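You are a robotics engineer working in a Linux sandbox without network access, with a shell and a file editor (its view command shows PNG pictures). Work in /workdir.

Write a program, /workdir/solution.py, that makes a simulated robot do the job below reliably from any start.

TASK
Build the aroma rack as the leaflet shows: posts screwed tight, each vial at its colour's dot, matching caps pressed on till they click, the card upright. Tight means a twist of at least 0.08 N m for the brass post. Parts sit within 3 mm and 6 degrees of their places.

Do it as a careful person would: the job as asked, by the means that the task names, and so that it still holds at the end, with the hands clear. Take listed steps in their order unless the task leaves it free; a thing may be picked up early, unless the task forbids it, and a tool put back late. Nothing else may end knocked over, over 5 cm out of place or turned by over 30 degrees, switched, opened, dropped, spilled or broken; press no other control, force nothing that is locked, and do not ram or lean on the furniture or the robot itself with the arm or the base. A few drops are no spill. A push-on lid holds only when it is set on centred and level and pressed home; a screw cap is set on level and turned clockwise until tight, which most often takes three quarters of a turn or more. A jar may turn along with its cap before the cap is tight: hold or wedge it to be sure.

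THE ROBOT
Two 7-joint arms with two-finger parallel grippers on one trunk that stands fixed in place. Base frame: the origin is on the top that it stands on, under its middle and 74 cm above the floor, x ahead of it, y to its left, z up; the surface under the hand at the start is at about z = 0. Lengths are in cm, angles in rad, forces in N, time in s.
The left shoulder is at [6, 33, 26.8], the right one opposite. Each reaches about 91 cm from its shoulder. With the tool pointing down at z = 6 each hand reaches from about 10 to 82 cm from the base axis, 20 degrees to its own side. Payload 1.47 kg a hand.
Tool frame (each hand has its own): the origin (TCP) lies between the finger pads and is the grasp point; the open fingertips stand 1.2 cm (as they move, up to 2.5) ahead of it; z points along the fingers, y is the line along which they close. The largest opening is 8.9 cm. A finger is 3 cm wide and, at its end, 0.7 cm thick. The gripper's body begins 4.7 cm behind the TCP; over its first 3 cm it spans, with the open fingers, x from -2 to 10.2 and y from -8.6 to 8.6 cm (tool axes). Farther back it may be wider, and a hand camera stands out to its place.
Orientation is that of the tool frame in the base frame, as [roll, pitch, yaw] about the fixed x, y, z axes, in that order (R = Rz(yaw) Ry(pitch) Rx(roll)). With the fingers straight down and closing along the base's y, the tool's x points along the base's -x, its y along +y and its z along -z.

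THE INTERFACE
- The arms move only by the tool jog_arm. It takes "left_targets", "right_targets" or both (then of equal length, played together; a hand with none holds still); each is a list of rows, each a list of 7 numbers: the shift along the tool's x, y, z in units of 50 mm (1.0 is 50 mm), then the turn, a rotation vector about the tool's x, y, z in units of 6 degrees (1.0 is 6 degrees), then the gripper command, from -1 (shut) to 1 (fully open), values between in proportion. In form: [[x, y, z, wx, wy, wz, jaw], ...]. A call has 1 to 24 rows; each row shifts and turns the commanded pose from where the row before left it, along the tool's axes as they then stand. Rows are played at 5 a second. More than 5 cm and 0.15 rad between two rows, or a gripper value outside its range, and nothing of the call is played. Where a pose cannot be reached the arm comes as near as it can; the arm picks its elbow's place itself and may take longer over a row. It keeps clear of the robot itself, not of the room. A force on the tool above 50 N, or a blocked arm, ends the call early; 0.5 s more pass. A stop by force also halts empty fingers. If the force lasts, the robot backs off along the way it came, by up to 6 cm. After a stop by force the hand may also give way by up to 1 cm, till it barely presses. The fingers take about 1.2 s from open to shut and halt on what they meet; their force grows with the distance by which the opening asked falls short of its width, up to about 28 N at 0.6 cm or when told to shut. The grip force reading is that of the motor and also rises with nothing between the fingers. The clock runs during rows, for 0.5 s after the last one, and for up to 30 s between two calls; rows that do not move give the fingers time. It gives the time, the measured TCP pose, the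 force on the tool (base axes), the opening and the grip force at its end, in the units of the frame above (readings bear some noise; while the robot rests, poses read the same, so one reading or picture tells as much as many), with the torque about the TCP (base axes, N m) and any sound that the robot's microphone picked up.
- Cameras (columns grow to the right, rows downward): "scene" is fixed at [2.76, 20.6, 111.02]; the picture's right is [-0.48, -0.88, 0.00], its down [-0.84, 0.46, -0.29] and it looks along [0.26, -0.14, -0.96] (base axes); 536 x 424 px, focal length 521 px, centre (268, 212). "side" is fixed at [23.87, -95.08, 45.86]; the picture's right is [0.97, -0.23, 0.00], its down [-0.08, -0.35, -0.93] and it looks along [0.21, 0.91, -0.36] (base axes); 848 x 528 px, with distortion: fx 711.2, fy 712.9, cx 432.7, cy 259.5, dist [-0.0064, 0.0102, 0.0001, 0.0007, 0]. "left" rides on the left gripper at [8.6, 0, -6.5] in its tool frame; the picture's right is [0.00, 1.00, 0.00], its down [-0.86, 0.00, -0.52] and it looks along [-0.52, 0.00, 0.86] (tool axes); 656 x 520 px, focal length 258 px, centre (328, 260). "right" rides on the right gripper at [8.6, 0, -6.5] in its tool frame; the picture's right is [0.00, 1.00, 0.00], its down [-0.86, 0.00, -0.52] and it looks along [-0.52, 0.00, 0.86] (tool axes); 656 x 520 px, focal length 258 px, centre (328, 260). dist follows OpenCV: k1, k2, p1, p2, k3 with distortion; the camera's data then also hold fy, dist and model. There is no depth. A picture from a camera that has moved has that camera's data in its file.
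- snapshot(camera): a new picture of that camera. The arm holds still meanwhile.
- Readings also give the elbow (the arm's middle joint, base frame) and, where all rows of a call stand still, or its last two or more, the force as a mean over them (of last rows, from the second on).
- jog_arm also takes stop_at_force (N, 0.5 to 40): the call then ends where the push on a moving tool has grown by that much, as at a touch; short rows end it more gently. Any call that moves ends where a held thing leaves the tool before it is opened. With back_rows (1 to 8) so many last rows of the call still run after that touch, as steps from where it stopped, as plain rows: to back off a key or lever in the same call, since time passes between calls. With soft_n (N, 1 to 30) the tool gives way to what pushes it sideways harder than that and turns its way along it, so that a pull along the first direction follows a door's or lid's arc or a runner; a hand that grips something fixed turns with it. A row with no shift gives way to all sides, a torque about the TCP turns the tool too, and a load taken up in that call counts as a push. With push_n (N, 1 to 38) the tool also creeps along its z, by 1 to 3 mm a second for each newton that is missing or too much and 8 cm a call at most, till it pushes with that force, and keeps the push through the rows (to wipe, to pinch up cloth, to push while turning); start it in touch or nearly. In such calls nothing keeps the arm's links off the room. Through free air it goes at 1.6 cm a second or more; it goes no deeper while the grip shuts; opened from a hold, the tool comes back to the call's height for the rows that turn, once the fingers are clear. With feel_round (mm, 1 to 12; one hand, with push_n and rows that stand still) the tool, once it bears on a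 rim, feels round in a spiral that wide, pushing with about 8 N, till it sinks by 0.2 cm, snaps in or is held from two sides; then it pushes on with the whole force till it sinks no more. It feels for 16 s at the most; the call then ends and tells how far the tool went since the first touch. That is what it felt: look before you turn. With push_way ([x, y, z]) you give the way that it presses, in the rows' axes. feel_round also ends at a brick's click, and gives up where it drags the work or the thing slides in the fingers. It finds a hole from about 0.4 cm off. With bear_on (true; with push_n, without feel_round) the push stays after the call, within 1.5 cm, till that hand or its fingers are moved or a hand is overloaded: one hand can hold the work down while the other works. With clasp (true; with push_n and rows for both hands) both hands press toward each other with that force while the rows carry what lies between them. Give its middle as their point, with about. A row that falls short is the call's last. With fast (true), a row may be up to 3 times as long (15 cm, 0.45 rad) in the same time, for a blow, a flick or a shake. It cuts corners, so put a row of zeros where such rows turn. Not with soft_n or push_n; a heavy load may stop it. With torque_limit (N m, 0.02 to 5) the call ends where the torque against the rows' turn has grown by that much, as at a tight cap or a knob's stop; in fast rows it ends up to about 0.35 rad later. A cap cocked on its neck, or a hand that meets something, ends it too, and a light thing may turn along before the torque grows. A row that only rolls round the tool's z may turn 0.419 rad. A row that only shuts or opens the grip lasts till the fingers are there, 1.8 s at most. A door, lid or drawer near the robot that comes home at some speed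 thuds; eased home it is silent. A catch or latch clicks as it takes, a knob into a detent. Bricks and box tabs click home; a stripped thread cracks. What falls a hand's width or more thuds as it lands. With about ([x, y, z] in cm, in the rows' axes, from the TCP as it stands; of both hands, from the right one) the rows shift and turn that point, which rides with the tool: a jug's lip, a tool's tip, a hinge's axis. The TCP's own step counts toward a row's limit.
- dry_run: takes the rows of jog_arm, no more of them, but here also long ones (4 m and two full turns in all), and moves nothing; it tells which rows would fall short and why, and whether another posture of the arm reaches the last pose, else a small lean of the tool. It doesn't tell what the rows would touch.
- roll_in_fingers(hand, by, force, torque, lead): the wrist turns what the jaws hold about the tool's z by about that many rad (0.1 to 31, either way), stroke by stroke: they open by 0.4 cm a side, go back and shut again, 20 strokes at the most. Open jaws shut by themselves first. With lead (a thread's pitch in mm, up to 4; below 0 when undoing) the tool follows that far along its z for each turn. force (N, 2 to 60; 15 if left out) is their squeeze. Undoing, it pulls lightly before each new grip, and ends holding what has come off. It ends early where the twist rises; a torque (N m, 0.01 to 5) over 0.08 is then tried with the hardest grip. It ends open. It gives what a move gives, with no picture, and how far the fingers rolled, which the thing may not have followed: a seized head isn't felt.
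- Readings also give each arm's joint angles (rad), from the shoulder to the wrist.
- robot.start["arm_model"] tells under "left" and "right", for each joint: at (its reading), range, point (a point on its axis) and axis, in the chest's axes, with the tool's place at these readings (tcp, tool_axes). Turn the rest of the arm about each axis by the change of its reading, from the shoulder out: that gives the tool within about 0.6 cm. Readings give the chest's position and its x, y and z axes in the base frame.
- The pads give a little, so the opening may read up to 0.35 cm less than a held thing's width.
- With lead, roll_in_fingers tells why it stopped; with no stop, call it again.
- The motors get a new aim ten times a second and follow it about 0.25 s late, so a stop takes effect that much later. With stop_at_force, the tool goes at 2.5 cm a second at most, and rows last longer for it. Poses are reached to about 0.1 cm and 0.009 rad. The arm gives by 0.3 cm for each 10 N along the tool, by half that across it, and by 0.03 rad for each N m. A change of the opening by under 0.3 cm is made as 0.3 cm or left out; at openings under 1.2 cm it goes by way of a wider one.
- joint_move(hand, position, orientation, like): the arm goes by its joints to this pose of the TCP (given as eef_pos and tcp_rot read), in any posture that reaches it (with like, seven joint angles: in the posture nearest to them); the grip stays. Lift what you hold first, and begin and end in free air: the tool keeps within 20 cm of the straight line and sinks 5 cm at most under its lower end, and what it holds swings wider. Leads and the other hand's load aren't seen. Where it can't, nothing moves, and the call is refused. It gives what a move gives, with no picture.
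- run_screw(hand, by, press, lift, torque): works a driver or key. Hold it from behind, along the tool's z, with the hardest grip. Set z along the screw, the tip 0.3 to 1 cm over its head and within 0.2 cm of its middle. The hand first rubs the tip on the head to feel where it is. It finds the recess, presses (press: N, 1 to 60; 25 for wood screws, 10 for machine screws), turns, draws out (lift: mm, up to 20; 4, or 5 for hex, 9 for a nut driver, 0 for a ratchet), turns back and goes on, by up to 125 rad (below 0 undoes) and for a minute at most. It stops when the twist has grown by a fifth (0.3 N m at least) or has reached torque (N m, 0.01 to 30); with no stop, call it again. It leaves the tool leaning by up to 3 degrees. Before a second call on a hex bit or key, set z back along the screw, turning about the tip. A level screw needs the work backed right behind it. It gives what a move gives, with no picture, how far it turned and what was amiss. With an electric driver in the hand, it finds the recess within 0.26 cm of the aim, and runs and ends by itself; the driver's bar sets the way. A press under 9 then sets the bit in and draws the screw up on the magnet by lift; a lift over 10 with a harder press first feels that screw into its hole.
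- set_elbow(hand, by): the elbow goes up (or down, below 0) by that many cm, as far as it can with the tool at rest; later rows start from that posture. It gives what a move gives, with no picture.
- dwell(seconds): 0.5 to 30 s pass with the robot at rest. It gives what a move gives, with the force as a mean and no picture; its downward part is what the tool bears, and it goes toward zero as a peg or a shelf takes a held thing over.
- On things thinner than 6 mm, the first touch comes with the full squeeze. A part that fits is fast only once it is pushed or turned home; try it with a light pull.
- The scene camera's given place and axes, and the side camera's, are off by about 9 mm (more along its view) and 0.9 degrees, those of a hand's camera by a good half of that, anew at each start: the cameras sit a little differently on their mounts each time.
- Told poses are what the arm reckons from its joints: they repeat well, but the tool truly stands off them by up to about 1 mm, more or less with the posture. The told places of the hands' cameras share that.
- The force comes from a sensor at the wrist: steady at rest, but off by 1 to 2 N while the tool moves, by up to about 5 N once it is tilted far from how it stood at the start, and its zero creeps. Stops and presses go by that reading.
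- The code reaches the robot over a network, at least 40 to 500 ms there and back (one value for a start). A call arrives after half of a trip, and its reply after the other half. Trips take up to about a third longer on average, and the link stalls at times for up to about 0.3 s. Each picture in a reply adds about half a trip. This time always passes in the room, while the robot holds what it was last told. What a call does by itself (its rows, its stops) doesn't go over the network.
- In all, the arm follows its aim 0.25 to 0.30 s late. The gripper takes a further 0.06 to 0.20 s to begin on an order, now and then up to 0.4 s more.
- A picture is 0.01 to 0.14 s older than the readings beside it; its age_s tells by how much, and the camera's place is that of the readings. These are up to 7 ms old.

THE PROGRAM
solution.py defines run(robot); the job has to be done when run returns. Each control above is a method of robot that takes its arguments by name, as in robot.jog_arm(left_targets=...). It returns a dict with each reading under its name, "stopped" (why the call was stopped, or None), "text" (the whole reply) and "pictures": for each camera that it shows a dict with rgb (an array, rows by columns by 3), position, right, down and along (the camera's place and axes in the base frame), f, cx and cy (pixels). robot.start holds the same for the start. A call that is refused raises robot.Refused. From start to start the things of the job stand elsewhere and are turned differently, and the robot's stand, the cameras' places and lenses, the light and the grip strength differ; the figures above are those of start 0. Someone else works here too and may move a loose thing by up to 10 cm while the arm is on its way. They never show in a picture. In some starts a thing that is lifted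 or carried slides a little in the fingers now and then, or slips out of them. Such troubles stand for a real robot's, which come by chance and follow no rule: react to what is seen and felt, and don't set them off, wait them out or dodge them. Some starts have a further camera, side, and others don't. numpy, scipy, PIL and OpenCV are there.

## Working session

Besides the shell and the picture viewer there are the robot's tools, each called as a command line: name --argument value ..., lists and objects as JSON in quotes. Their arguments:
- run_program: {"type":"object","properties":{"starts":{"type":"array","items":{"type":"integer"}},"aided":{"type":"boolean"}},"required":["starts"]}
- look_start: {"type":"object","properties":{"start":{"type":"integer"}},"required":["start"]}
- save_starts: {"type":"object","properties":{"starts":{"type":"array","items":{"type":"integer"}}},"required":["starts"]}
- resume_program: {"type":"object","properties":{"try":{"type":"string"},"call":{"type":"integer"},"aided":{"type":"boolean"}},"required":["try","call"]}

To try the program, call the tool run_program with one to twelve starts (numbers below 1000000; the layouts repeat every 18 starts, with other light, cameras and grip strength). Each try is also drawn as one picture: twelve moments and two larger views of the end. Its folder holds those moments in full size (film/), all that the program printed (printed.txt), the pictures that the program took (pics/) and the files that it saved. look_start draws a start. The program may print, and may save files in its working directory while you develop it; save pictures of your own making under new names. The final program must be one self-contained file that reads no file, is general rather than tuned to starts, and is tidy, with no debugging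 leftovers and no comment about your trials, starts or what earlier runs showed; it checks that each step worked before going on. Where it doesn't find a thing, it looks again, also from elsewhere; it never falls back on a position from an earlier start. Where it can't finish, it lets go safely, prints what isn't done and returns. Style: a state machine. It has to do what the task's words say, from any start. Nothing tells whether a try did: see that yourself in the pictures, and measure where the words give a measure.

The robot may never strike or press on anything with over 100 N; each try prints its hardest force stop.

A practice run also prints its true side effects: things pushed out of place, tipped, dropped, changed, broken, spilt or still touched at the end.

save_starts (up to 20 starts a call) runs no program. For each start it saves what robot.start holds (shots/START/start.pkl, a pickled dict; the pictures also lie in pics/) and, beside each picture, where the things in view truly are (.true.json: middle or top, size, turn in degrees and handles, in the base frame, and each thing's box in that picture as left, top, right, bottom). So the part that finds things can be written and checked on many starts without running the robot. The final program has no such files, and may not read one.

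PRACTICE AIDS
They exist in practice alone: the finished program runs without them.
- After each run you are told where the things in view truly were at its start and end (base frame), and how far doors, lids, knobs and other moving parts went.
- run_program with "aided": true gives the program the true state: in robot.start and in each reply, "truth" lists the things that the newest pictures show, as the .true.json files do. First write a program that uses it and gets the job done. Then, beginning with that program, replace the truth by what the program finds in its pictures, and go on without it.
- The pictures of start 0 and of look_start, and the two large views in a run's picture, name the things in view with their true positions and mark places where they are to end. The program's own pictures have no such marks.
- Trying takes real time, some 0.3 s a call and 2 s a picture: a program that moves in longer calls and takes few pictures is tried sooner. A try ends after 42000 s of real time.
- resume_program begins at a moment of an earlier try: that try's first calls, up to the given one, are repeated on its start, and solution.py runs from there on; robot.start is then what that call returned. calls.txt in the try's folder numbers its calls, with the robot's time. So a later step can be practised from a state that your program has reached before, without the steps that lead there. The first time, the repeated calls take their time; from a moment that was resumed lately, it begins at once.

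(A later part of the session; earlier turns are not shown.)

```bash
cd /workdir && cat src/i_grip.py
```

```text
# ---------------------------------------------------------------------------------------------
# Choosing grips
# ---------------------------------------------------------------------------------------------

WIDTHS = {"base": BASE[1], "rail": RAIL[1], "card": CARD[1], "post": 2 * POST_RADIUS, "vial": 2 * VIAL_RADIUS,
          "cap": 2 * CAP_RADIUS}
PAD_HALF, PAD_LENGTH = 1.5, 3.0

Grip = namedtuple("Grip", "cost tool width opening")
Way = namedtuple("Way", "cost frame tool rise posture")
Carry = namedtuple("Carry", "cost hand grip pick place")


def with_plays(cost, tips, rotation, width):
    """A grip with the fingertips' middle at tips: approached wide open, and barely open for tight places."""
    tool = pose(tips - rotation[:, 2] * reach_of_tips(width), rotation)
    return [Grip(cost + extra, tool, width, min(OPEN, width + 2 * play)) for play, extra in ((0.8, 0.0), (0.3, 0.9))]


def end_grips(kind, lowest, pitches, short=0.0):
    """Grips from above the upper end of a round part, down to that height and so far short of its axis."""
    grips = []
    for pitch in pitches:
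        rotation, lean = tool_down(0, pitch * DEG), abs(math.sin(pitch * DEG))
        tips = EZ * (lowest + PAD_HALF * lean) + EX * np.sign(rotation[0, 2]) * (1.3 * lean - short)
        grips += with_plays(abs(pitch) / 20 + 2 * short, tips, rotation, WIDTHS[kind])
    return grips


def side_grips(kind, heights, pitches, best_pitch):
    """Grips across a round part, centred at the heights, no deeper than they can be while it lies."""
    grips, axis = [], np.outer(np.arange(-4, 4, 0.05), EZ)
    for (rank, height), pitch, less in itertools.product(enumerate(heights), pitches, (0.0, 0.22)):
        for rotation in (tool_down(0, pitch * DEG), tool_down(0, -pitch * DEG)):
            depth = min(1.0, WIDTHS[kind] / 2 - 0.16) - less - PAD_HALF * abs(math.cos(pitch * DEG))
            tips = EX * np.sign(rotation[0, 2]) * depth
            local = (axis - tips) @ rotation
            held = axis[(np.abs(local[:, 0]) < PAD_HALF) & (local[:, 2] < 0) & (local[:, 2] > -PAD_LENGTH)]
            cost = 0.3 * rank + abs(pitch - best_pitch) / 25 + 5 * less
            grips += with_plays(cost, tips + height * EZ - held.mean(0), rotation, WIDTHS[kind])
    return grips


def tipping_grips(frame):
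    """Grips on a cap, upright in the frame, whose fingertips clear the ground both as it stands and as it lies."""
    grips = []
    for rank, pitch in enumerate(symmetric(60, 66, 53, 46)):
        rotation, angle = tool_down(0, pitch * DEG), abs(pitch * DEG)
        tips = (np.sign(rotation[0, 2]) * (CAP_RADIUS - 0.22 - PAD_HALF * math.cos(angle)), 0, 0.22 + PAD_HALF * math.sin(angle))
        grips += with_plays(0.5 + 0.15 * rank, apply(frame, tips), frame[:3, :3] @ rotation, WIDTHS["cap"])
    return grips


def lengthwise_grips(kind):
    """Grips on both ends of a round part that lies; they serve where its sides cannot be reached."""
    grips = []
    for (shift, depth, cost), sense in itertools.product(((0, 0.6, 1.5), (1.0, 0.45, 2), (-1.0, 0.45, 2)), (1, -1)):
        rotation = np.column_stack([sense * EY, sense * EZ, EX])
        grips += with_plays(cost, np.array([depth, shift, HEIGHTS[kind] / 2]), rotation, HEIGHTS[kind])
    return grips if HEIGHTS[kind] < OPEN - 1 else []


def flat_grips(kind, lowest, offsets, pitches):
    """Grips from above across the width of the base, the rail or the card."""
    grips = []
    for (rank, x), pitch, yaw in itertools.product(enumerate(offsets), pitches, (0, math.pi)):
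        tips = np.array([x, 0, lowest + PAD_HALF * abs(math.sin(pitch * DEG))])
        grips += with_plays(abs(pitch) / 20 + 0.3 * rank, tips, tool_down(yaw, pitch * DEG), WIDTHS[kind])
    return grips


def symmetries(kind, angles=range(0, 360, 15)):
    angles = angles if kind in PAINTED else (0, 180) if kind == "rail" else (0,)
    return np.array([flat_pose(0, 0, 0, angle * DEG) for angle in angles])


def spun_level(frame):
    """The pose of a round part that lies, turned about its axis so that its y is level."""
    across = unit(np.cross(EZ, frame[:3, 2]))
    return pose(frame[:3, 3], np.column_stack([np.cross(across, frame[:3, 2]), across, frame[:3, 2]]))


def symmetric(*angles):
    return [sign * angle for angle in angles for sign in ((1, -1) if angle else (1,))]


# Grips with which a part goes into its seat, and for round parts those to stand it up or lay it down.
SEAT_GRIPS = {
    "base": flat_grips("base", 0.4, (1, 3, -1, 5), symmetric(0, 15, 30)),
    "rail": flat_grips("rail", 0.16, symmetric(0, 2.2, 4.4, 6.6), (0,)),
    "card": flat_grips("card", 5.5, (0,), symmetric(0, 15, 30)),
    "post": end_grips("post", 1.7, (0,)),
    "vial": end_grips("vial", 7.0, symmetric(0, 15, 30)),
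    "cap": end_grips("cap", 0.25, (0,))}
STAND_GRIPS = {
    "post": end_grips("post", 1.7, symmetric(0, 15, 30, 45)) + side_grips("post", (3.2, 2.4), (65, 50, 78), 65),
    "vial": end_grips("vial", 6.0, symmetric(0, 15, 30, 45)) + side_grips("vial", (6.0, 7.0, 5.0, 7.8), (65, 50, 78), 65),
    "cap": end_grips("cap", 0.25, symmetric(0, 15, 30, 45, 60)) + tipping_grips(np.eye(4))
    + end_grips("cap", 0.2, symmetric(2, 12, 22, 32), 0.9)}
LAY_GRIPS = {kind: side_grips(kind, heights, (90, 75, 105, 60, 120, 45, 135), 90) + lengthwise_grips(kind)
             for kind, heights in (("post", (2.2, 3.3, 1.0)), ("vial", (4.6, 3.6, 5.6, 2.6, 6.6, 1.6, 7.6)), ("cap", (0.85,)))}
LAY_GRIPS["cap"] += tipping_grips(pose(CAP_HEIGHT * EZ, turn(EY * math.pi)))
DETOUR = 2.5


class GripPlanner:
    """Finds a hand and a grip with which a part can be both taken and set where it has to go."""

    def __init__(self, planner):
        self.planner, self.world = planner, planner.world
        self.avoid, self.failures = [], Counter()

    def shun(self, part, carry, way):
        """Makes a way that has failed, and the hand that tried it, dearer for later plans."""
        self.avoid.append(way.tool)
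        self.failures[part, carry.hand] += 1

    def rise(self, part, frame):
        """How far over this pose the hand, with the part or without, is clear of the things around."""
        middle = middle_of(part, frame)
        around = {"base": 22, "rail": 17}.get(part.kind, 9)
        tops = [solid.frame[2, 3] + solid.extent[2] for solid in self.world.things([part])
                if solid.distance(np.array([*middle[:2], solid.frame[2, 3]])) < around]
        return max([6.0] + [top + 2.8 - min(frame[2, 3], middle[2]) for top in tops])

    def squeeze(self, part, tools, grip, least=0.14):
        """What it costs that the hand comes near things on its way down to the tools; inf if too near."""
        costs = 5 * np.abs(tools[:, 2, 1])
        costs[(np.abs(tools[:, 2, 1]) > 0.4) | (tools[:, 2, 2] > -0.15)] = np.inf
        for failed in self.avoid:
            costs += 1.5 * (np.abs(tools - failed)[:, :3].max(1) < (0.3, 0.3, 0.3, 0.6)).all(1)
        for width, heights in ((grip.width, (0,)), (grip.opening, (0,)), (grip.opening, (0, 1, 2.2, 3.5, 5, 7))):
            todo = np.flatnonzero(costs < np.inf)
            if len(todo):
                line = np.stack([shifted(tools[todo], height * EZ) for height in heights], 1)
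                ground, others = (gaps.min(1) for gaps in self.planner.hand_gaps(line, width, [part]))
                costs[todo] += np.where((ground > least - 0.06) & (others > least), 2 * np.maximum(0, 0.7 - others) ** 2, np.inf)
        return costs

    def open_ways(self, part, places, grip, facing=None):
        """The ways down to the places, given as (cost, pose), on which the hand has room."""
        ways = []
        for cost, frame in places:
            if part.kind in PAINTED and is_lying(frame):
                frames = spun_level(frame) @ symmetries(part.kind, np.add.outer((0, 180), (0, 7, -7, 15, -15)).ravel())
            else:
                frames = frame @ symmetries(part.kind)
            tools, rise = frames @ grip.tool, self.rise(part, frame)
            costs = cost + self.squeeze(part, tools, grip)
            if facing is not None:
                costs += 0.1 * np.clip(((tools[:, :3, 3] - facing) * tools[:, :3, 0])[:, :2].sum(1), 0, 12)
            ways += [Way(*way, rise, None) for way in zip(costs, frames, tools) if way[0] < np.inf]
        return sorted(ways, key=lambda way: way.cost)[:60]

    def best_way(self, hand, ways, opening):
        lines = np.array([[shifted(way.tool, share * way.rise * EZ) for share in (1, 0.5, 0)] for way in ways])
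        postures, costs = self.planner.postures(hand, lines, opening)
        costs += [way.cost for way in ways]
        best = int(np.argmin(costs))
        return ways[best]._replace(cost=costs[best], posture=postures[best])

    def carry(self, part, goals, grips, facing=None):
        """The cheapest carry of the part to one of the goals, given as (cost, pose); None if there is none."""
        best = None
        for grip in sorted(grips, key=lambda grip: grip.cost):
            if best is not None and best.cost < grip.cost + 0.6:
                break
            picks = self.open_ways(part, [(0.0, part.pose)], grip)
            places = self.open_ways(part, goals, grip, facing) if picks else []
            for hand in HANDS if places else ():
                pick = self.best_way(hand, picks, grip.opening)
                if pick.cost < np.inf:
                    place = self.best_way(hand, places, grip.opening)
                    cost = grip.cost + pick.cost + place.cost + 0.5 * self.failures[part, hand]
                    if cost < (np.inf if best is None else best.cost):
                        best = Carry(cost, hand, grip, pick, place)
        return best

    def room_for(self, part, frames, margin):
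        """The gap, up to the margin, that the part would have to other things at each of the poses."""
        return clearance(self.world.things([part]) + self.world.frame + self.world.room(),
                         place_spheres(frames, COVERS[part.kind]), margin)

    def stands(self, part, near, count=3):
        """Free places on the board, as (cost, pose), to stand a round part on; close to the point is cheap."""
        world = self.world
        frames = world.board @ np.array([flat_pose(x, y, BOARD_TOP) for x in range(-12, 13, 2) for y in range(-34, 35, 2)])
        points = frames[:, :3, 3]
        costs = 0.01 * np.linalg.norm(points - near, axis=1) + 0.4 * (6 - self.room_for(part, frames, 6.0))
        costs += 0.03 * np.abs(points[:, 0] - 35) + 0.02 * np.maximum(0, np.abs(points[:, 1]) - 20)
        chosen = []
        for index in np.argsort(costs):
            if len(chosen) < count and all(length(points[index] - points[other]) > 7 for other in chosen):
                chosen.append(index)
        return [(costs[index] - costs.min(), frames[index]) for index in chosen]

    def couches(self, part, near):
        """Free places, as (cost, pose), to lay a round part down on."""
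        radius, half = PAINTED[part.kind][0], HEIGHTS[part.kind] / 2
        return [(cost, axis_pose(frame[:3, 3] + radius * EZ - half * level(yaw), level(yaw)))
                for cost, frame in self.stands(part, near, 2) for yaw in np.arange(0, 360, 45) * DEG]

    def bed_costs(self, frames):
        """How ill each pose suits the base: it has to lie wholly on the board, clear of things and in easy reach."""
        corners = place_spheres(frames, sphere_grid((-19, 19), (-3.9, 3.9), (0,), 0))[..., :3]
        gaps, rows = self.room_for(self.world.base, frames, 4.0), frames @ (ROW_X, 0, 0, 1)
        swept = place_spheres(frames, sphere_grid((ROW_X - PIN_HOLE_X, ROW_X + PIN_HOLE_X), (ROW_Y,), (9.5,), 5.5))
        gaps = np.minimum(gaps, 4 * clearance(self.world.things([self.world.base]) + self.world.frame, swept, 1.0))
        costs = 0.5 * (4 - gaps) + 0.12 * np.abs(rows[:, 0] - 30) + 0.03 * np.abs(rows[:, 1]) + np.abs(frames[:, 0, 0])
        return np.where(self.world.on_board(corners, 0.3).all(1) & (gaps > 0.8), costs, np.inf)

    def beds(self, count=6):
        """The best places for the base, as (cost, pose)."""
        world = self.world
        yaw = math.copysign(math.pi / 2, heading((inverse(world.board) @ world.base.pose)[:3, 0]))
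        frames = world.board @ np.array([flat_pose(x, y, BOARD_TOP, yaw + skew * DEG) for x in range(-11, 11)
                                         for y in range(-12, 13, 2) for skew in symmetric(0, 10, 20)])
        costs = self.bed_costs(frames)
        return [(costs[index], frames[index]) for index in np.argsort(costs)[:count] if costs[index] < np.inf]

    def base_carry(self):
        """A carry that puts the base flat on the board in easy reach; None if it lies well enough."""
        base, beds = self.world.base, self.beds()
        here = self.bed_costs(base.pose[None])[0] if tilt(base.pose) < 0.7 * DEG else np.inf
        if not beds or here < beds[0][0] + 1.0:
            return None
        carry = self.carry(base, beds, SEAT_GRIPS["base"])
        if carry is None and here == np.inf:
            raise Hopeless("the base cannot be gripped")
        return carry

    def next_carry(self, part, seats):
        """The next carry on the part's way to a seat: that seat, or None for a place in between, and the carry."""
        base, kind, options = self.world.base.pose, part.kind, []
        if part.pose[2, 2] > 0.7:
            for seat in seats:
                carry = self.carry(part, [(0.0, base @ seat)], SEAT_GRIPS[kind], apply(base, (ROW_X, 0, 0)))
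                options += [(carry.cost, seat, carry)] if carry else []
        detour = DETOUR if options else 0.0
        if kind in PAINTED:
            near = (part.pose[:3, 3] + apply(base, seats[0][:3, 3])) / 2
            for goals, grips in ((self.stands, STAND_GRIPS), (self.couches, LAY_GRIPS)):
                if all(option[0] > detour + 0.5 for option in options):
                    carry = self.carry(part, goals(part, near), grips[kind])
                    options += [(carry.cost + detour, None, carry)] if carry else []
                detour += DETOUR
        return min(options, key=lambda option: option[0], default=(0, None, None))[1:]

    def shifts(self, part):
        """Level shifts, as (cost, shift), that would slide a hemmed-in part into the open; the best come first."""
        world, frame = self.world, part.pose
        along = frame[:3, 0] if part.kind == "rail" else frame[:3, 2] if is_lying(frame) else None
        angles = np.arange(0, 360, 30) if along is None else heading(along) / DEG + np.add.outer((0, 180), symmetric(0, 20))
        options = []
        for (rank, angle), far in itertools.product(enumerate(angles.ravel()), (4, 7, 11, 16)):
            path = np.array([shifted(frame, share * far * level(angle * DEG)) for share in np.linspace(0, 1, far + 1)])
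            gaps = np.minimum(self.room_for(part, path, 5.0), 5 + 20 * clearance(world.ground(), place_spheres(path, COVERS[part.kind])))
            end = middle_of(part, path[-1])
            if gaps.min() > min(gaps[0], 0) - 0.25 and (TABLE_LOW + 10 < end[:2]).all() and (end[:2] < TABLE_HIGH - 10).all():
                askew = along is not None and rank % 3 > 0
                options.append((0.12 * far + 0.8 * askew - self.room_for(part, path[-1:], 4.0)[0], far * level(angle * DEG)))
        return sorted(options, key=lambda option: option[0])

    def push(self, part):
        """A stroke of the shut fingertips that slides the part into the open, as a carry; None if there is none."""
        leans = [(pitch, roll) for pitch in symmetric(0, 15, 30) for roll in symmetric(0, 15, 30) if math.hypot(pitch, roll) < 35]
        turns = np.array([pose(rotation=tool_down(yaw * DEG, pitch * DEG, roll * DEG)) for yaw in range(0, 360, 30) for pitch, roll in leans])
        turns = turns @ pose(-reach_of_tips(0.0) * EZ)
        fingers, body = place_spheres(turns, hand_spheres(0.0)), place_spheres(part.pose, COVERS[part.kind])
        turns[:, 2, 3] -= (fingers[..., 2] - fingers[..., 3]).min(1)
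        rise, best = self.rise(part, part.pose), None
        for cost, shift in self.shifts(part)[:12]:
            if best is not None and best.cost < cost + 1:
                break
            way = unit(shift)
            *rear, radius = body[np.argmin(body[:, :3] @ way - body[:, 3])]
            tips = rear - (radius + 2.3) * way
            tips[2] = max(rear[2] - radius, self.world.floor(tips + np.outer((-1.5, 0, 1.5), way)).max()) + 0.28
            starts, stroke = shifted(turns, tips), shift + 1.5 * way
            costs = cost + 4 * (1 + starts[:, 2, 2]) + np.abs(starts[:, :3, 0] @ way)
            steps = [(height * EZ, ()) for height in (0, 1.5, 3, 5, 7)]
            steps += [(share * stroke + height * EZ, [part]) for share in np.linspace(1, 0.1, 10) for height in (0, 4)]
            for step, without in steps:
                todo = np.flatnonzero(costs < np.inf)
                if len(todo):
                    gaps = np.min(self.planner.hand_gaps(shifted(starts[todo], step), 0.0, without), 0)
                    costs[todo[gaps < 0.15]] = np.inf
            todo = np.argsort(costs)[:min(60, np.isfinite(costs).sum())]
            lines = np.stack([shifted(starts[todo], step) for step in (rise * EZ, 0, stroke / 2, stroke, stroke + rise * EZ)], 1)
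            for hand in HANDS if len(todo) else ():
                postures, strain = self.planner.postures(hand, lines, 0.0)
                strain += costs[todo] + 0.5 * self.failures[part, hand]
                index = np.argmin(strain)
                if strain[index] < (np.inf if best is None else best.cost):
                    ways = [Way(0.0, shifted(part.pose, moved), lines[index, row], rise, postures[index])
                            for moved, row in ((0, 1), (shift, 3))]
                    best = Carry(strain[index], hand, Grip(0.0, None, 0.0, 0.0), *ways)
        return best
```

```bash
cd /workdir && cat src/a_head.py src/c_world.py
```

```text
"""Builds the aroma rack: base, posts, rail, vials, caps and card, in the leaflet's order.

Lengths are in cm, angles in rad, forces in N.  A pose is a 4 x 4 matrix in the base frame.
"""
import functools
import itertools
import math
from collections import Counter, namedtuple

import cv2
import numpy as np
from scipy.optimize import linear_sum_assignment
from scipy.spatial.transform import Rotation

HANDS = ("left", "right")
OTHER = {"left": "right", "right": "left"}
EX, EY, EZ = np.eye(3)
DEG = math.pi / 180


# ---------------------------------------------------------------------------------------------
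# Geometry
# ---------------------------------------------------------------------------------------------

def turn(vector):
    return Rotation.from_rotvec(vector).as_matrix()


def turn_vector(matrix):
    return Rotation.from_matrix(matrix).as_rotvec()


def pose(position=(0, 0, 0), rotation=None):
    result = np.eye(4)
    result[:3, 3] = position
    if rotation is not None:
        result[:3, :3] = rotation
    return result


def flat_pose(x, y, z, yaw=0.0):
    return pose((x, y, z), turn(EZ * yaw))


def inverse(frame):
    return pose(-frame[:3, :3].T @ frame[:3, 3], frame[:3, :3].T)


def apply(frame, points):
    return np.asarray(points, float) @ frame[:3, :3].T + frame[:3, 3]


def shifted(frame, shift):
    result = np.array(frame)
    result[..., :3, 3] += shift
    return result


def twist(step):
    """The pose of a small step given as shift and rotation vector."""
    return pose(step[:3], turn(step[3:]))


def unit(vector):
    vector = np.asarray(vector, float)
    return vector / np.maximum(np.linalg.norm(vector, axis=-1, keepdims=True), 1e-9)


def length(vector):
    return float(np.linalg.norm(vector))


def wrap(angle):
    return (angle + math.pi) % (2 * math.pi) - math.pi


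def heading(vector):
    return math.atan2(vector[1], vector[0])


def level(angle):
    return np.array([math.cos(angle), math.sin(angle), 0.0])


def angle_between(a, b):
    return math.acos(np.clip(unit(a) @ unit(b), -1, 1))


def align(a, b):
    """The shortest rotation that takes direction a to direction b."""
    axis = np.cross(a, b)
    if length(axis) < 1e-9:
        axis = np.cross(a, EX if abs(unit(a)[0]) < 0.9 else EY)
    return turn(unit(axis) * angle_between(a, b))


def axis_pose(position, axis):
    return pose(position, align(EZ, axis))


def tilt(frame):
    return angle_between(frame[:3, 2], EZ)


def is_lying(frame):
    return abs(frame[2, 2]) < 0.7


def tool_down(yaw, pitch=0.0, roll=0.0):
    """Fingers down, camera toward yaw; pitch > 0 lowers the camera, roll leans over a finger."""
    return turn(EZ * yaw) @ np.diag([1.0, -1.0, -1.0]) @ turn(-EY * pitch) @ turn(EX * roll)


def gap(a, b):
    """Distance and angle between two poses."""
    return length(a[:3, 3] - b[:3, 3]), length(turn_vector(a[:3, :3].T @ b[:3, :3]))


def between(a, b, share):
    step = turn_vector(a[:3, :3].T @ b[:3, :3]) * share
    return pose(a[:3, 3] + (b[:3, 3] - a[:3, 3]) * share, a[:3, :3] @ turn(step))


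# ---------------------------------------------------------------------------------------------
# The kit, the work board and the room
# ---------------------------------------------------------------------------------------------
# A part's frame has its origin in the middle of its foot and z up; x runs along the base (toward
# the card slot), the rail and the card.

BOARD = np.array([32.0, 80.0, 0.9])
BOARD_TOP = BOARD[2]
BOARD_CUPS = [(-2.5, 25), (-5.5, 32), (4.5, 25), (-12.5, 32), (1.5, 32)]
BOARD_RINGS = [(-10.4, 25), (-10.4, -25)]
BOARD_CARD_STAND = (9.5, -28)
CUP_RADIUS, CUP_HEIGHT, RING_RADIUS, RING_HEIGHT = 1.72, 2.2, 1.33, 1.0
CARD_STAND = np.array([1.5, 6.0, 1.2])

BASE = np.array([38.0, 7.8, 2.2])
RAIL = np.array([28.0, 4.0, 0.9])
CARD = np.array([7.0, 0.3, 9.0])
HOLES = 4.4 * np.arange(-2, 3)
HOLE_RADIUS, PIN_HOLE_RADIUS, PIN_HOLE_X = 1.275, 0.42, 12.6
ROW_X, ROW_Y, DOT_Y, DOT_Z = -4.0, 0.3, -2.81, 2.265
DOT_RADIUS, DOT_RIM_RADIUS, POCKET_DEPTH = 0.65, 0.87, 1.0
STUD_RADIUS, STUD_HEIGHT = 0.3, 1.0
SLOT_X, HOLDER, SLOT = 14.38, np.array([7.96, 1.18, 1.18]), np.array([7.3, 0.34])
POST_RADIUS, POST_SHOULDER, PIN_RADIUS, PIN_TOP, POST_LENGTH = 0.79, 4.2, 0.385, 5.2, 5.6
VIAL_RADIUS, BAND, STOPPER_RADIUS, STOPPER, VIAL_LENGTH = 1.21, (6.28, 8.48), 0.96, (8.65, 9.6), 9.7
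CAP_RADIUS, CAP_BORE, CAP_RIM, CAP_HEIGHT, CAP_SEAT = 1.33, 1.0, 1.74, 1.85, 8.58
HEIGHTS = {"base": BASE[2], "rail": RAIL[2], "card": CARD[2], "post": POST_LENGTH, "vial": VIAL_LENGTH,
           "cap": CAP_HEIGHT}
COLOURS = ("red", "yellow", "green", "purple", "black")


class Solid:
    """A box, or a cylinder about its z, given by its middle's pose and its half sizes."""

    def __init__(self, frame, half, is_round=False):
        self.frame, self.half, self.is_round = frame, np.array(half, float), is_round
        self.extent = np.abs(frame[:3, :3]) @ self.half
        self.ball = (*frame[:3, 3], length(self.half))

    def moved(self, frame):
        return Solid(frame @ self.frame, self.half, self.is_round)

    def distance(self, points):
        local = (points - self.frame[:3, 3]) @ self.frame[:3, :3]
        if self.is_round:
            beyond = np.stack([np.hypot(local[..., 0], local[..., 1]), np.abs(local[..., 2])], -1)
            beyond -= self.half[1:]
        else:
            beyond = np.abs(local) - self.half
        return np.linalg.norm(np.maximum(beyond, 0), axis=-1) + np.minimum(beyond.max(-1), 0)

    def hides(self, points, eye, slack=0.04):
        """Which of the points lie behind the solid as seen from the eye."""
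        start = (points - self.frame[:3, 3]) @ self.frame[:3, :3]
        way = (eye - self.frame[:3, 3]) @ self.frame[:3, :3] - start + 1e-9
        half = self.half - slack
        a, b = (-half - start) / way, (half - start) / way
        enter, leave = np.minimum(a, b), np.maximum(a, b)
        if self.is_round:
            square = (way[:, :2] ** 2).sum(1)
            nearest = -(start * way)[:, :2].sum(1) / square
            chord = (half[0] ** 2 - (start[:, :2] ** 2).sum(1)) / square + nearest ** 2
            chord = np.sign(chord) * np.sqrt(np.abs(chord))
            enter[:, 0], leave[:, 0] = nearest - chord, nearest + chord
        return np.maximum(enter.max(1), 0) < np.minimum(leave.min(1), 1)


def near_sight(solids, points, eye):
    """Those of the solids that come near enough to the lines from the points to the eye to hide any."""
    balls, middle = np.array([solid.ball for solid in solids]), points.mean(0)
    offsets, way = balls[:, :3] - middle, eye - middle
    offsets -= np.outer(np.clip(offsets @ way / (way @ way), 0, 1), way)
    spread = np.linalg.norm(points - middle, axis=1).max()
    return itertools.compress(solids, np.linalg.norm(offsets, axis=1) < balls[:, 3] + spread)


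def box(size, x=0.0, y=0.0, z=0.0):
    return Solid(pose((x, y, z + size[2] / 2)), np.array(size) / 2)


def cylinder(radius, height, x=0.0, y=0.0, z=0.0):
    return Solid(pose((x, y, z + height / 2)), (radius, radius, height / 2), True)


def clearance(solids, spheres, limit=6.0):
    """The least gap between the solids and each set of spheres, at most the limit."""
    points, radii = spheres[..., :3].reshape(-1, 3), spheres[..., 3].ravel()
    gaps = np.full(len(points), limit)
    pad = radii + limit
    low, high = points.min(0) - pad.max(), points.max(0) + pad.max()
    for solid in solids:
        middle = solid.frame[:3, 3]
        if (middle + solid.extent < low).any() or (middle - solid.extent > high).any():
            continue
        near = np.flatnonzero(points[:, 2] - pad < middle[2] + solid.extent[2])
        for axis in (1, 0):
            near = near[np.abs(points[near, axis] - middle[axis]) < pad[near] + solid.extent[axis]]
        gaps[near] = np.minimum(gaps[near], solid.distance(points[near]) - radii[near])
    return gaps.reshape(spheres.shape[:-1]).min(-1)


def place_spheres(frames, spheres):
    """The spheres as they stand in each of the frames."""
    centres = np.swapaxes(frames[..., :3, :3] @ spheres[:, :3].T, -1, -2) + frames[..., None, :3, 3]
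    return np.concatenate([centres, np.broadcast_to(spheres[:, 3:], centres.shape[:-1] + (1,))], -1)


def sphere_grid(xs, ys, zs, radius):
    return np.array([point + (radius,) for point in itertools.product(xs, ys, zs)], float)


SHAPES = {
    "base": [box(BASE), box(HOLDER, SLOT_X, ROW_Y, BASE[2])] + [
        cylinder(STUD_RADIUS, STUD_HEIGHT, ROW_X + x, ROW_Y, BASE[2]) for x in (-PIN_HOLE_X, PIN_HOLE_X)],
    "rail": [box(RAIL)],
    "card": [box(CARD)],
    "post": [cylinder(POST_RADIUS, POST_SHOULDER), cylinder(PIN_RADIUS, POST_LENGTH)],
    "vial": [cylinder(VIAL_RADIUS, BAND[1]), cylinder(STOPPER_RADIUS, STOPPER[1])],
    "cap": [cylinder(CAP_RADIUS, CAP_RIM)]}
COVERS = {
    "base": sphere_grid(np.linspace(-18.5, 18.5, 32), (-3.4, 0, 3.4), (0.6, 1.6), 0.6),
    "rail": sphere_grid(np.linspace(-13.6, 13.6, 30), (-1.55, 1.55), (0.45,), 0.45),
    "card": sphere_grid(np.linspace(-3.3, 3.3, 7), (0,), np.linspace(0.2, 8.8, 6), 0.2),
    "post": sphere_grid((0,), (0,), np.linspace(0.8, 4.8, 6), POST_RADIUS),
    "vial": sphere_grid((0,), (0,), np.linspace(1.2, 8.5, 8), VIAL_RADIUS),
    "cap": np.array([tuple(0.45 * level(a))[:2] + (0.92, 0.92) for a in np.arange(6) * 60 * DEG])}
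MAST = [cylinder(5.2, 5.5), cylinder(4.2, 10), box((20, 6.4, 3.8), -2.5, 0, 9.4),
        Solid(axis_pose((-8.4, 0, 40), (-13.8, 0, 56)), (2.5, 2.5, 30), True),
        box((24, 22, 40), -12, 0, 68)]


class Part:
    """One part of the kit; pose is None while its place is unknown."""

    def __init__(self, kind, colour=None, number=None):
        self.kind, self.colour, self.pose = kind, colour, None
        self.name = " ".join(str(word) for word in (colour, kind, number) if word)
        self.last = self.seat = None
        self.done = self.doubted = False

    def solids(self):
        return [] if self.pose is None else [solid.moved(self.pose) for solid in SHAPES[self.kind]]


class World:
    """What is known about the places of the parts, the board and the room around it."""

    def __init__(self):
        self.board, self.least_y, self.frame, self.feet = None, -13.0, list(MAST), []
        self.base, self.rail, self.card = Part("base"), Part("rail"), Part("card")
        self.posts = [Part("post", number=number) for number in (1, 2)]
        self.vials = [Part("vial", colour) for colour in COLOURS]
        self.caps = [Part("cap", colour) for colour in COLOURS]
        self.parts = [self.base, *self.posts, self.rail, *self.vials, *self.caps, self.card]
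        self.dots = None

    def set_base(self, frame):
        """Places the base and every part that is seated on it."""
        self.base.pose = frame
        for part in self.parts:
            if part.seat is not None:
                part.pose = None if frame is None else frame @ part.seat

    def place(self, part, frame):
        if part is self.base:
            self.set_base(frame)
        part.pose, part.doubted = frame, False

    def free_seats(self, part):
        """Where the part may go, as poses on the base."""
        if part.kind == "post":
            seats = [flat_pose(ROW_X + x, ROW_Y, BASE[2]) for x in (-PIN_HOLE_X, PIN_HOLE_X)]
            return [seat for seat in seats if not any(np.array_equal(post.seat, seat) for post in self.posts)]
        if part.kind == "rail":
            return [flat_pose(ROW_X, ROW_Y, BASE[2] + POST_SHOULDER)]
        if part.kind == "card":
            return [flat_pose(SLOT_X, ROW_Y, BASE[2])]
        height = BASE[2] - POCKET_DEPTH + (CAP_SEAT if part.kind == "cap" else 0)
        return [flat_pose(ROW_X + HOLES[self.dots.index(part.colour)], ROW_Y, height)]

    def seat_under(self, part):
        """The free seat in which the part stands already, if there is one."""
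        for seat in self.free_seats(part):
            off = inverse(self.base.pose @ seat) @ part.pose
            if length(off[:2, 3]) < 0.35 and off[2, 3] < 0.7 and tilt(off) < 7 * DEG:
                return seat
        return None

    def on_board(self, points, inset=0.0):
        local = apply(inverse(self.board), points)
        return (np.abs(local[..., :2]) < BOARD[:2] / 2 - inset).all(-1)

    def floor(self, points):
        """The height of what bears a thing at these places: the base, the board or the table."""
        heights = np.where(self.on_board(points), BOARD_TOP, 0.0)
        if self.base.pose is None:
            return heights
        on_base = (np.abs(apply(inverse(self.base.pose), points)[..., :2]) < BASE[:2] / 2).all(-1)
        return np.where(on_base, self.base.pose[2, 3] + BASE[2], heights)

    def ground(self):
        table = [box((400, 400, 20), z=-20)]
        return table + ([box((44, 100, 12), 32, -3)] if self.board is None else [box(BOARD).moved(self.board)])

    def holders(self):
        if self.board is None:
            return []
        solids = [cylinder(CUP_RADIUS, CUP_HEIGHT, x, y, BOARD_TOP) for x, y in BOARD_CUPS]
        solids += [cylinder(RING_RADIUS, RING_HEIGHT, x, y, BOARD_TOP) for x, y in BOARD_RINGS]
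        solids.append(box(CARD_STAND, *BOARD_CARD_STAND, BOARD_TOP))
        return [solid.moved(self.board) for solid in solids]

    def room(self):
        """Walls, sill and leaflet around the board, or around all its likely places while unseen."""
        slope = turn(EY * math.atan2(14.6, 26.5))
        leaflet = Solid(pose(np.array([24.7, -38.5, 13.25]) + slope @ (4, 0, 0), slope), (4.2, 22, 15.6))
        solids = [box((200, 20, 200), 0, 72), box((20, 300, 200), 49), box((12, 150, 6), 39, -49, 30),
                  leaflet, box((16, 44, 12), 32, -38.5)]
        boards = [flat_pose(29, y, 0) for y in (self.least_y, 9)] if self.board is None else [self.board]
        return [solid.moved(board) for board in boards for solid in solids]

    def things(self, without=()):
        return self.feet + self.holders() + [s for part in self.parts if part not in without for s in part.solids()]
```

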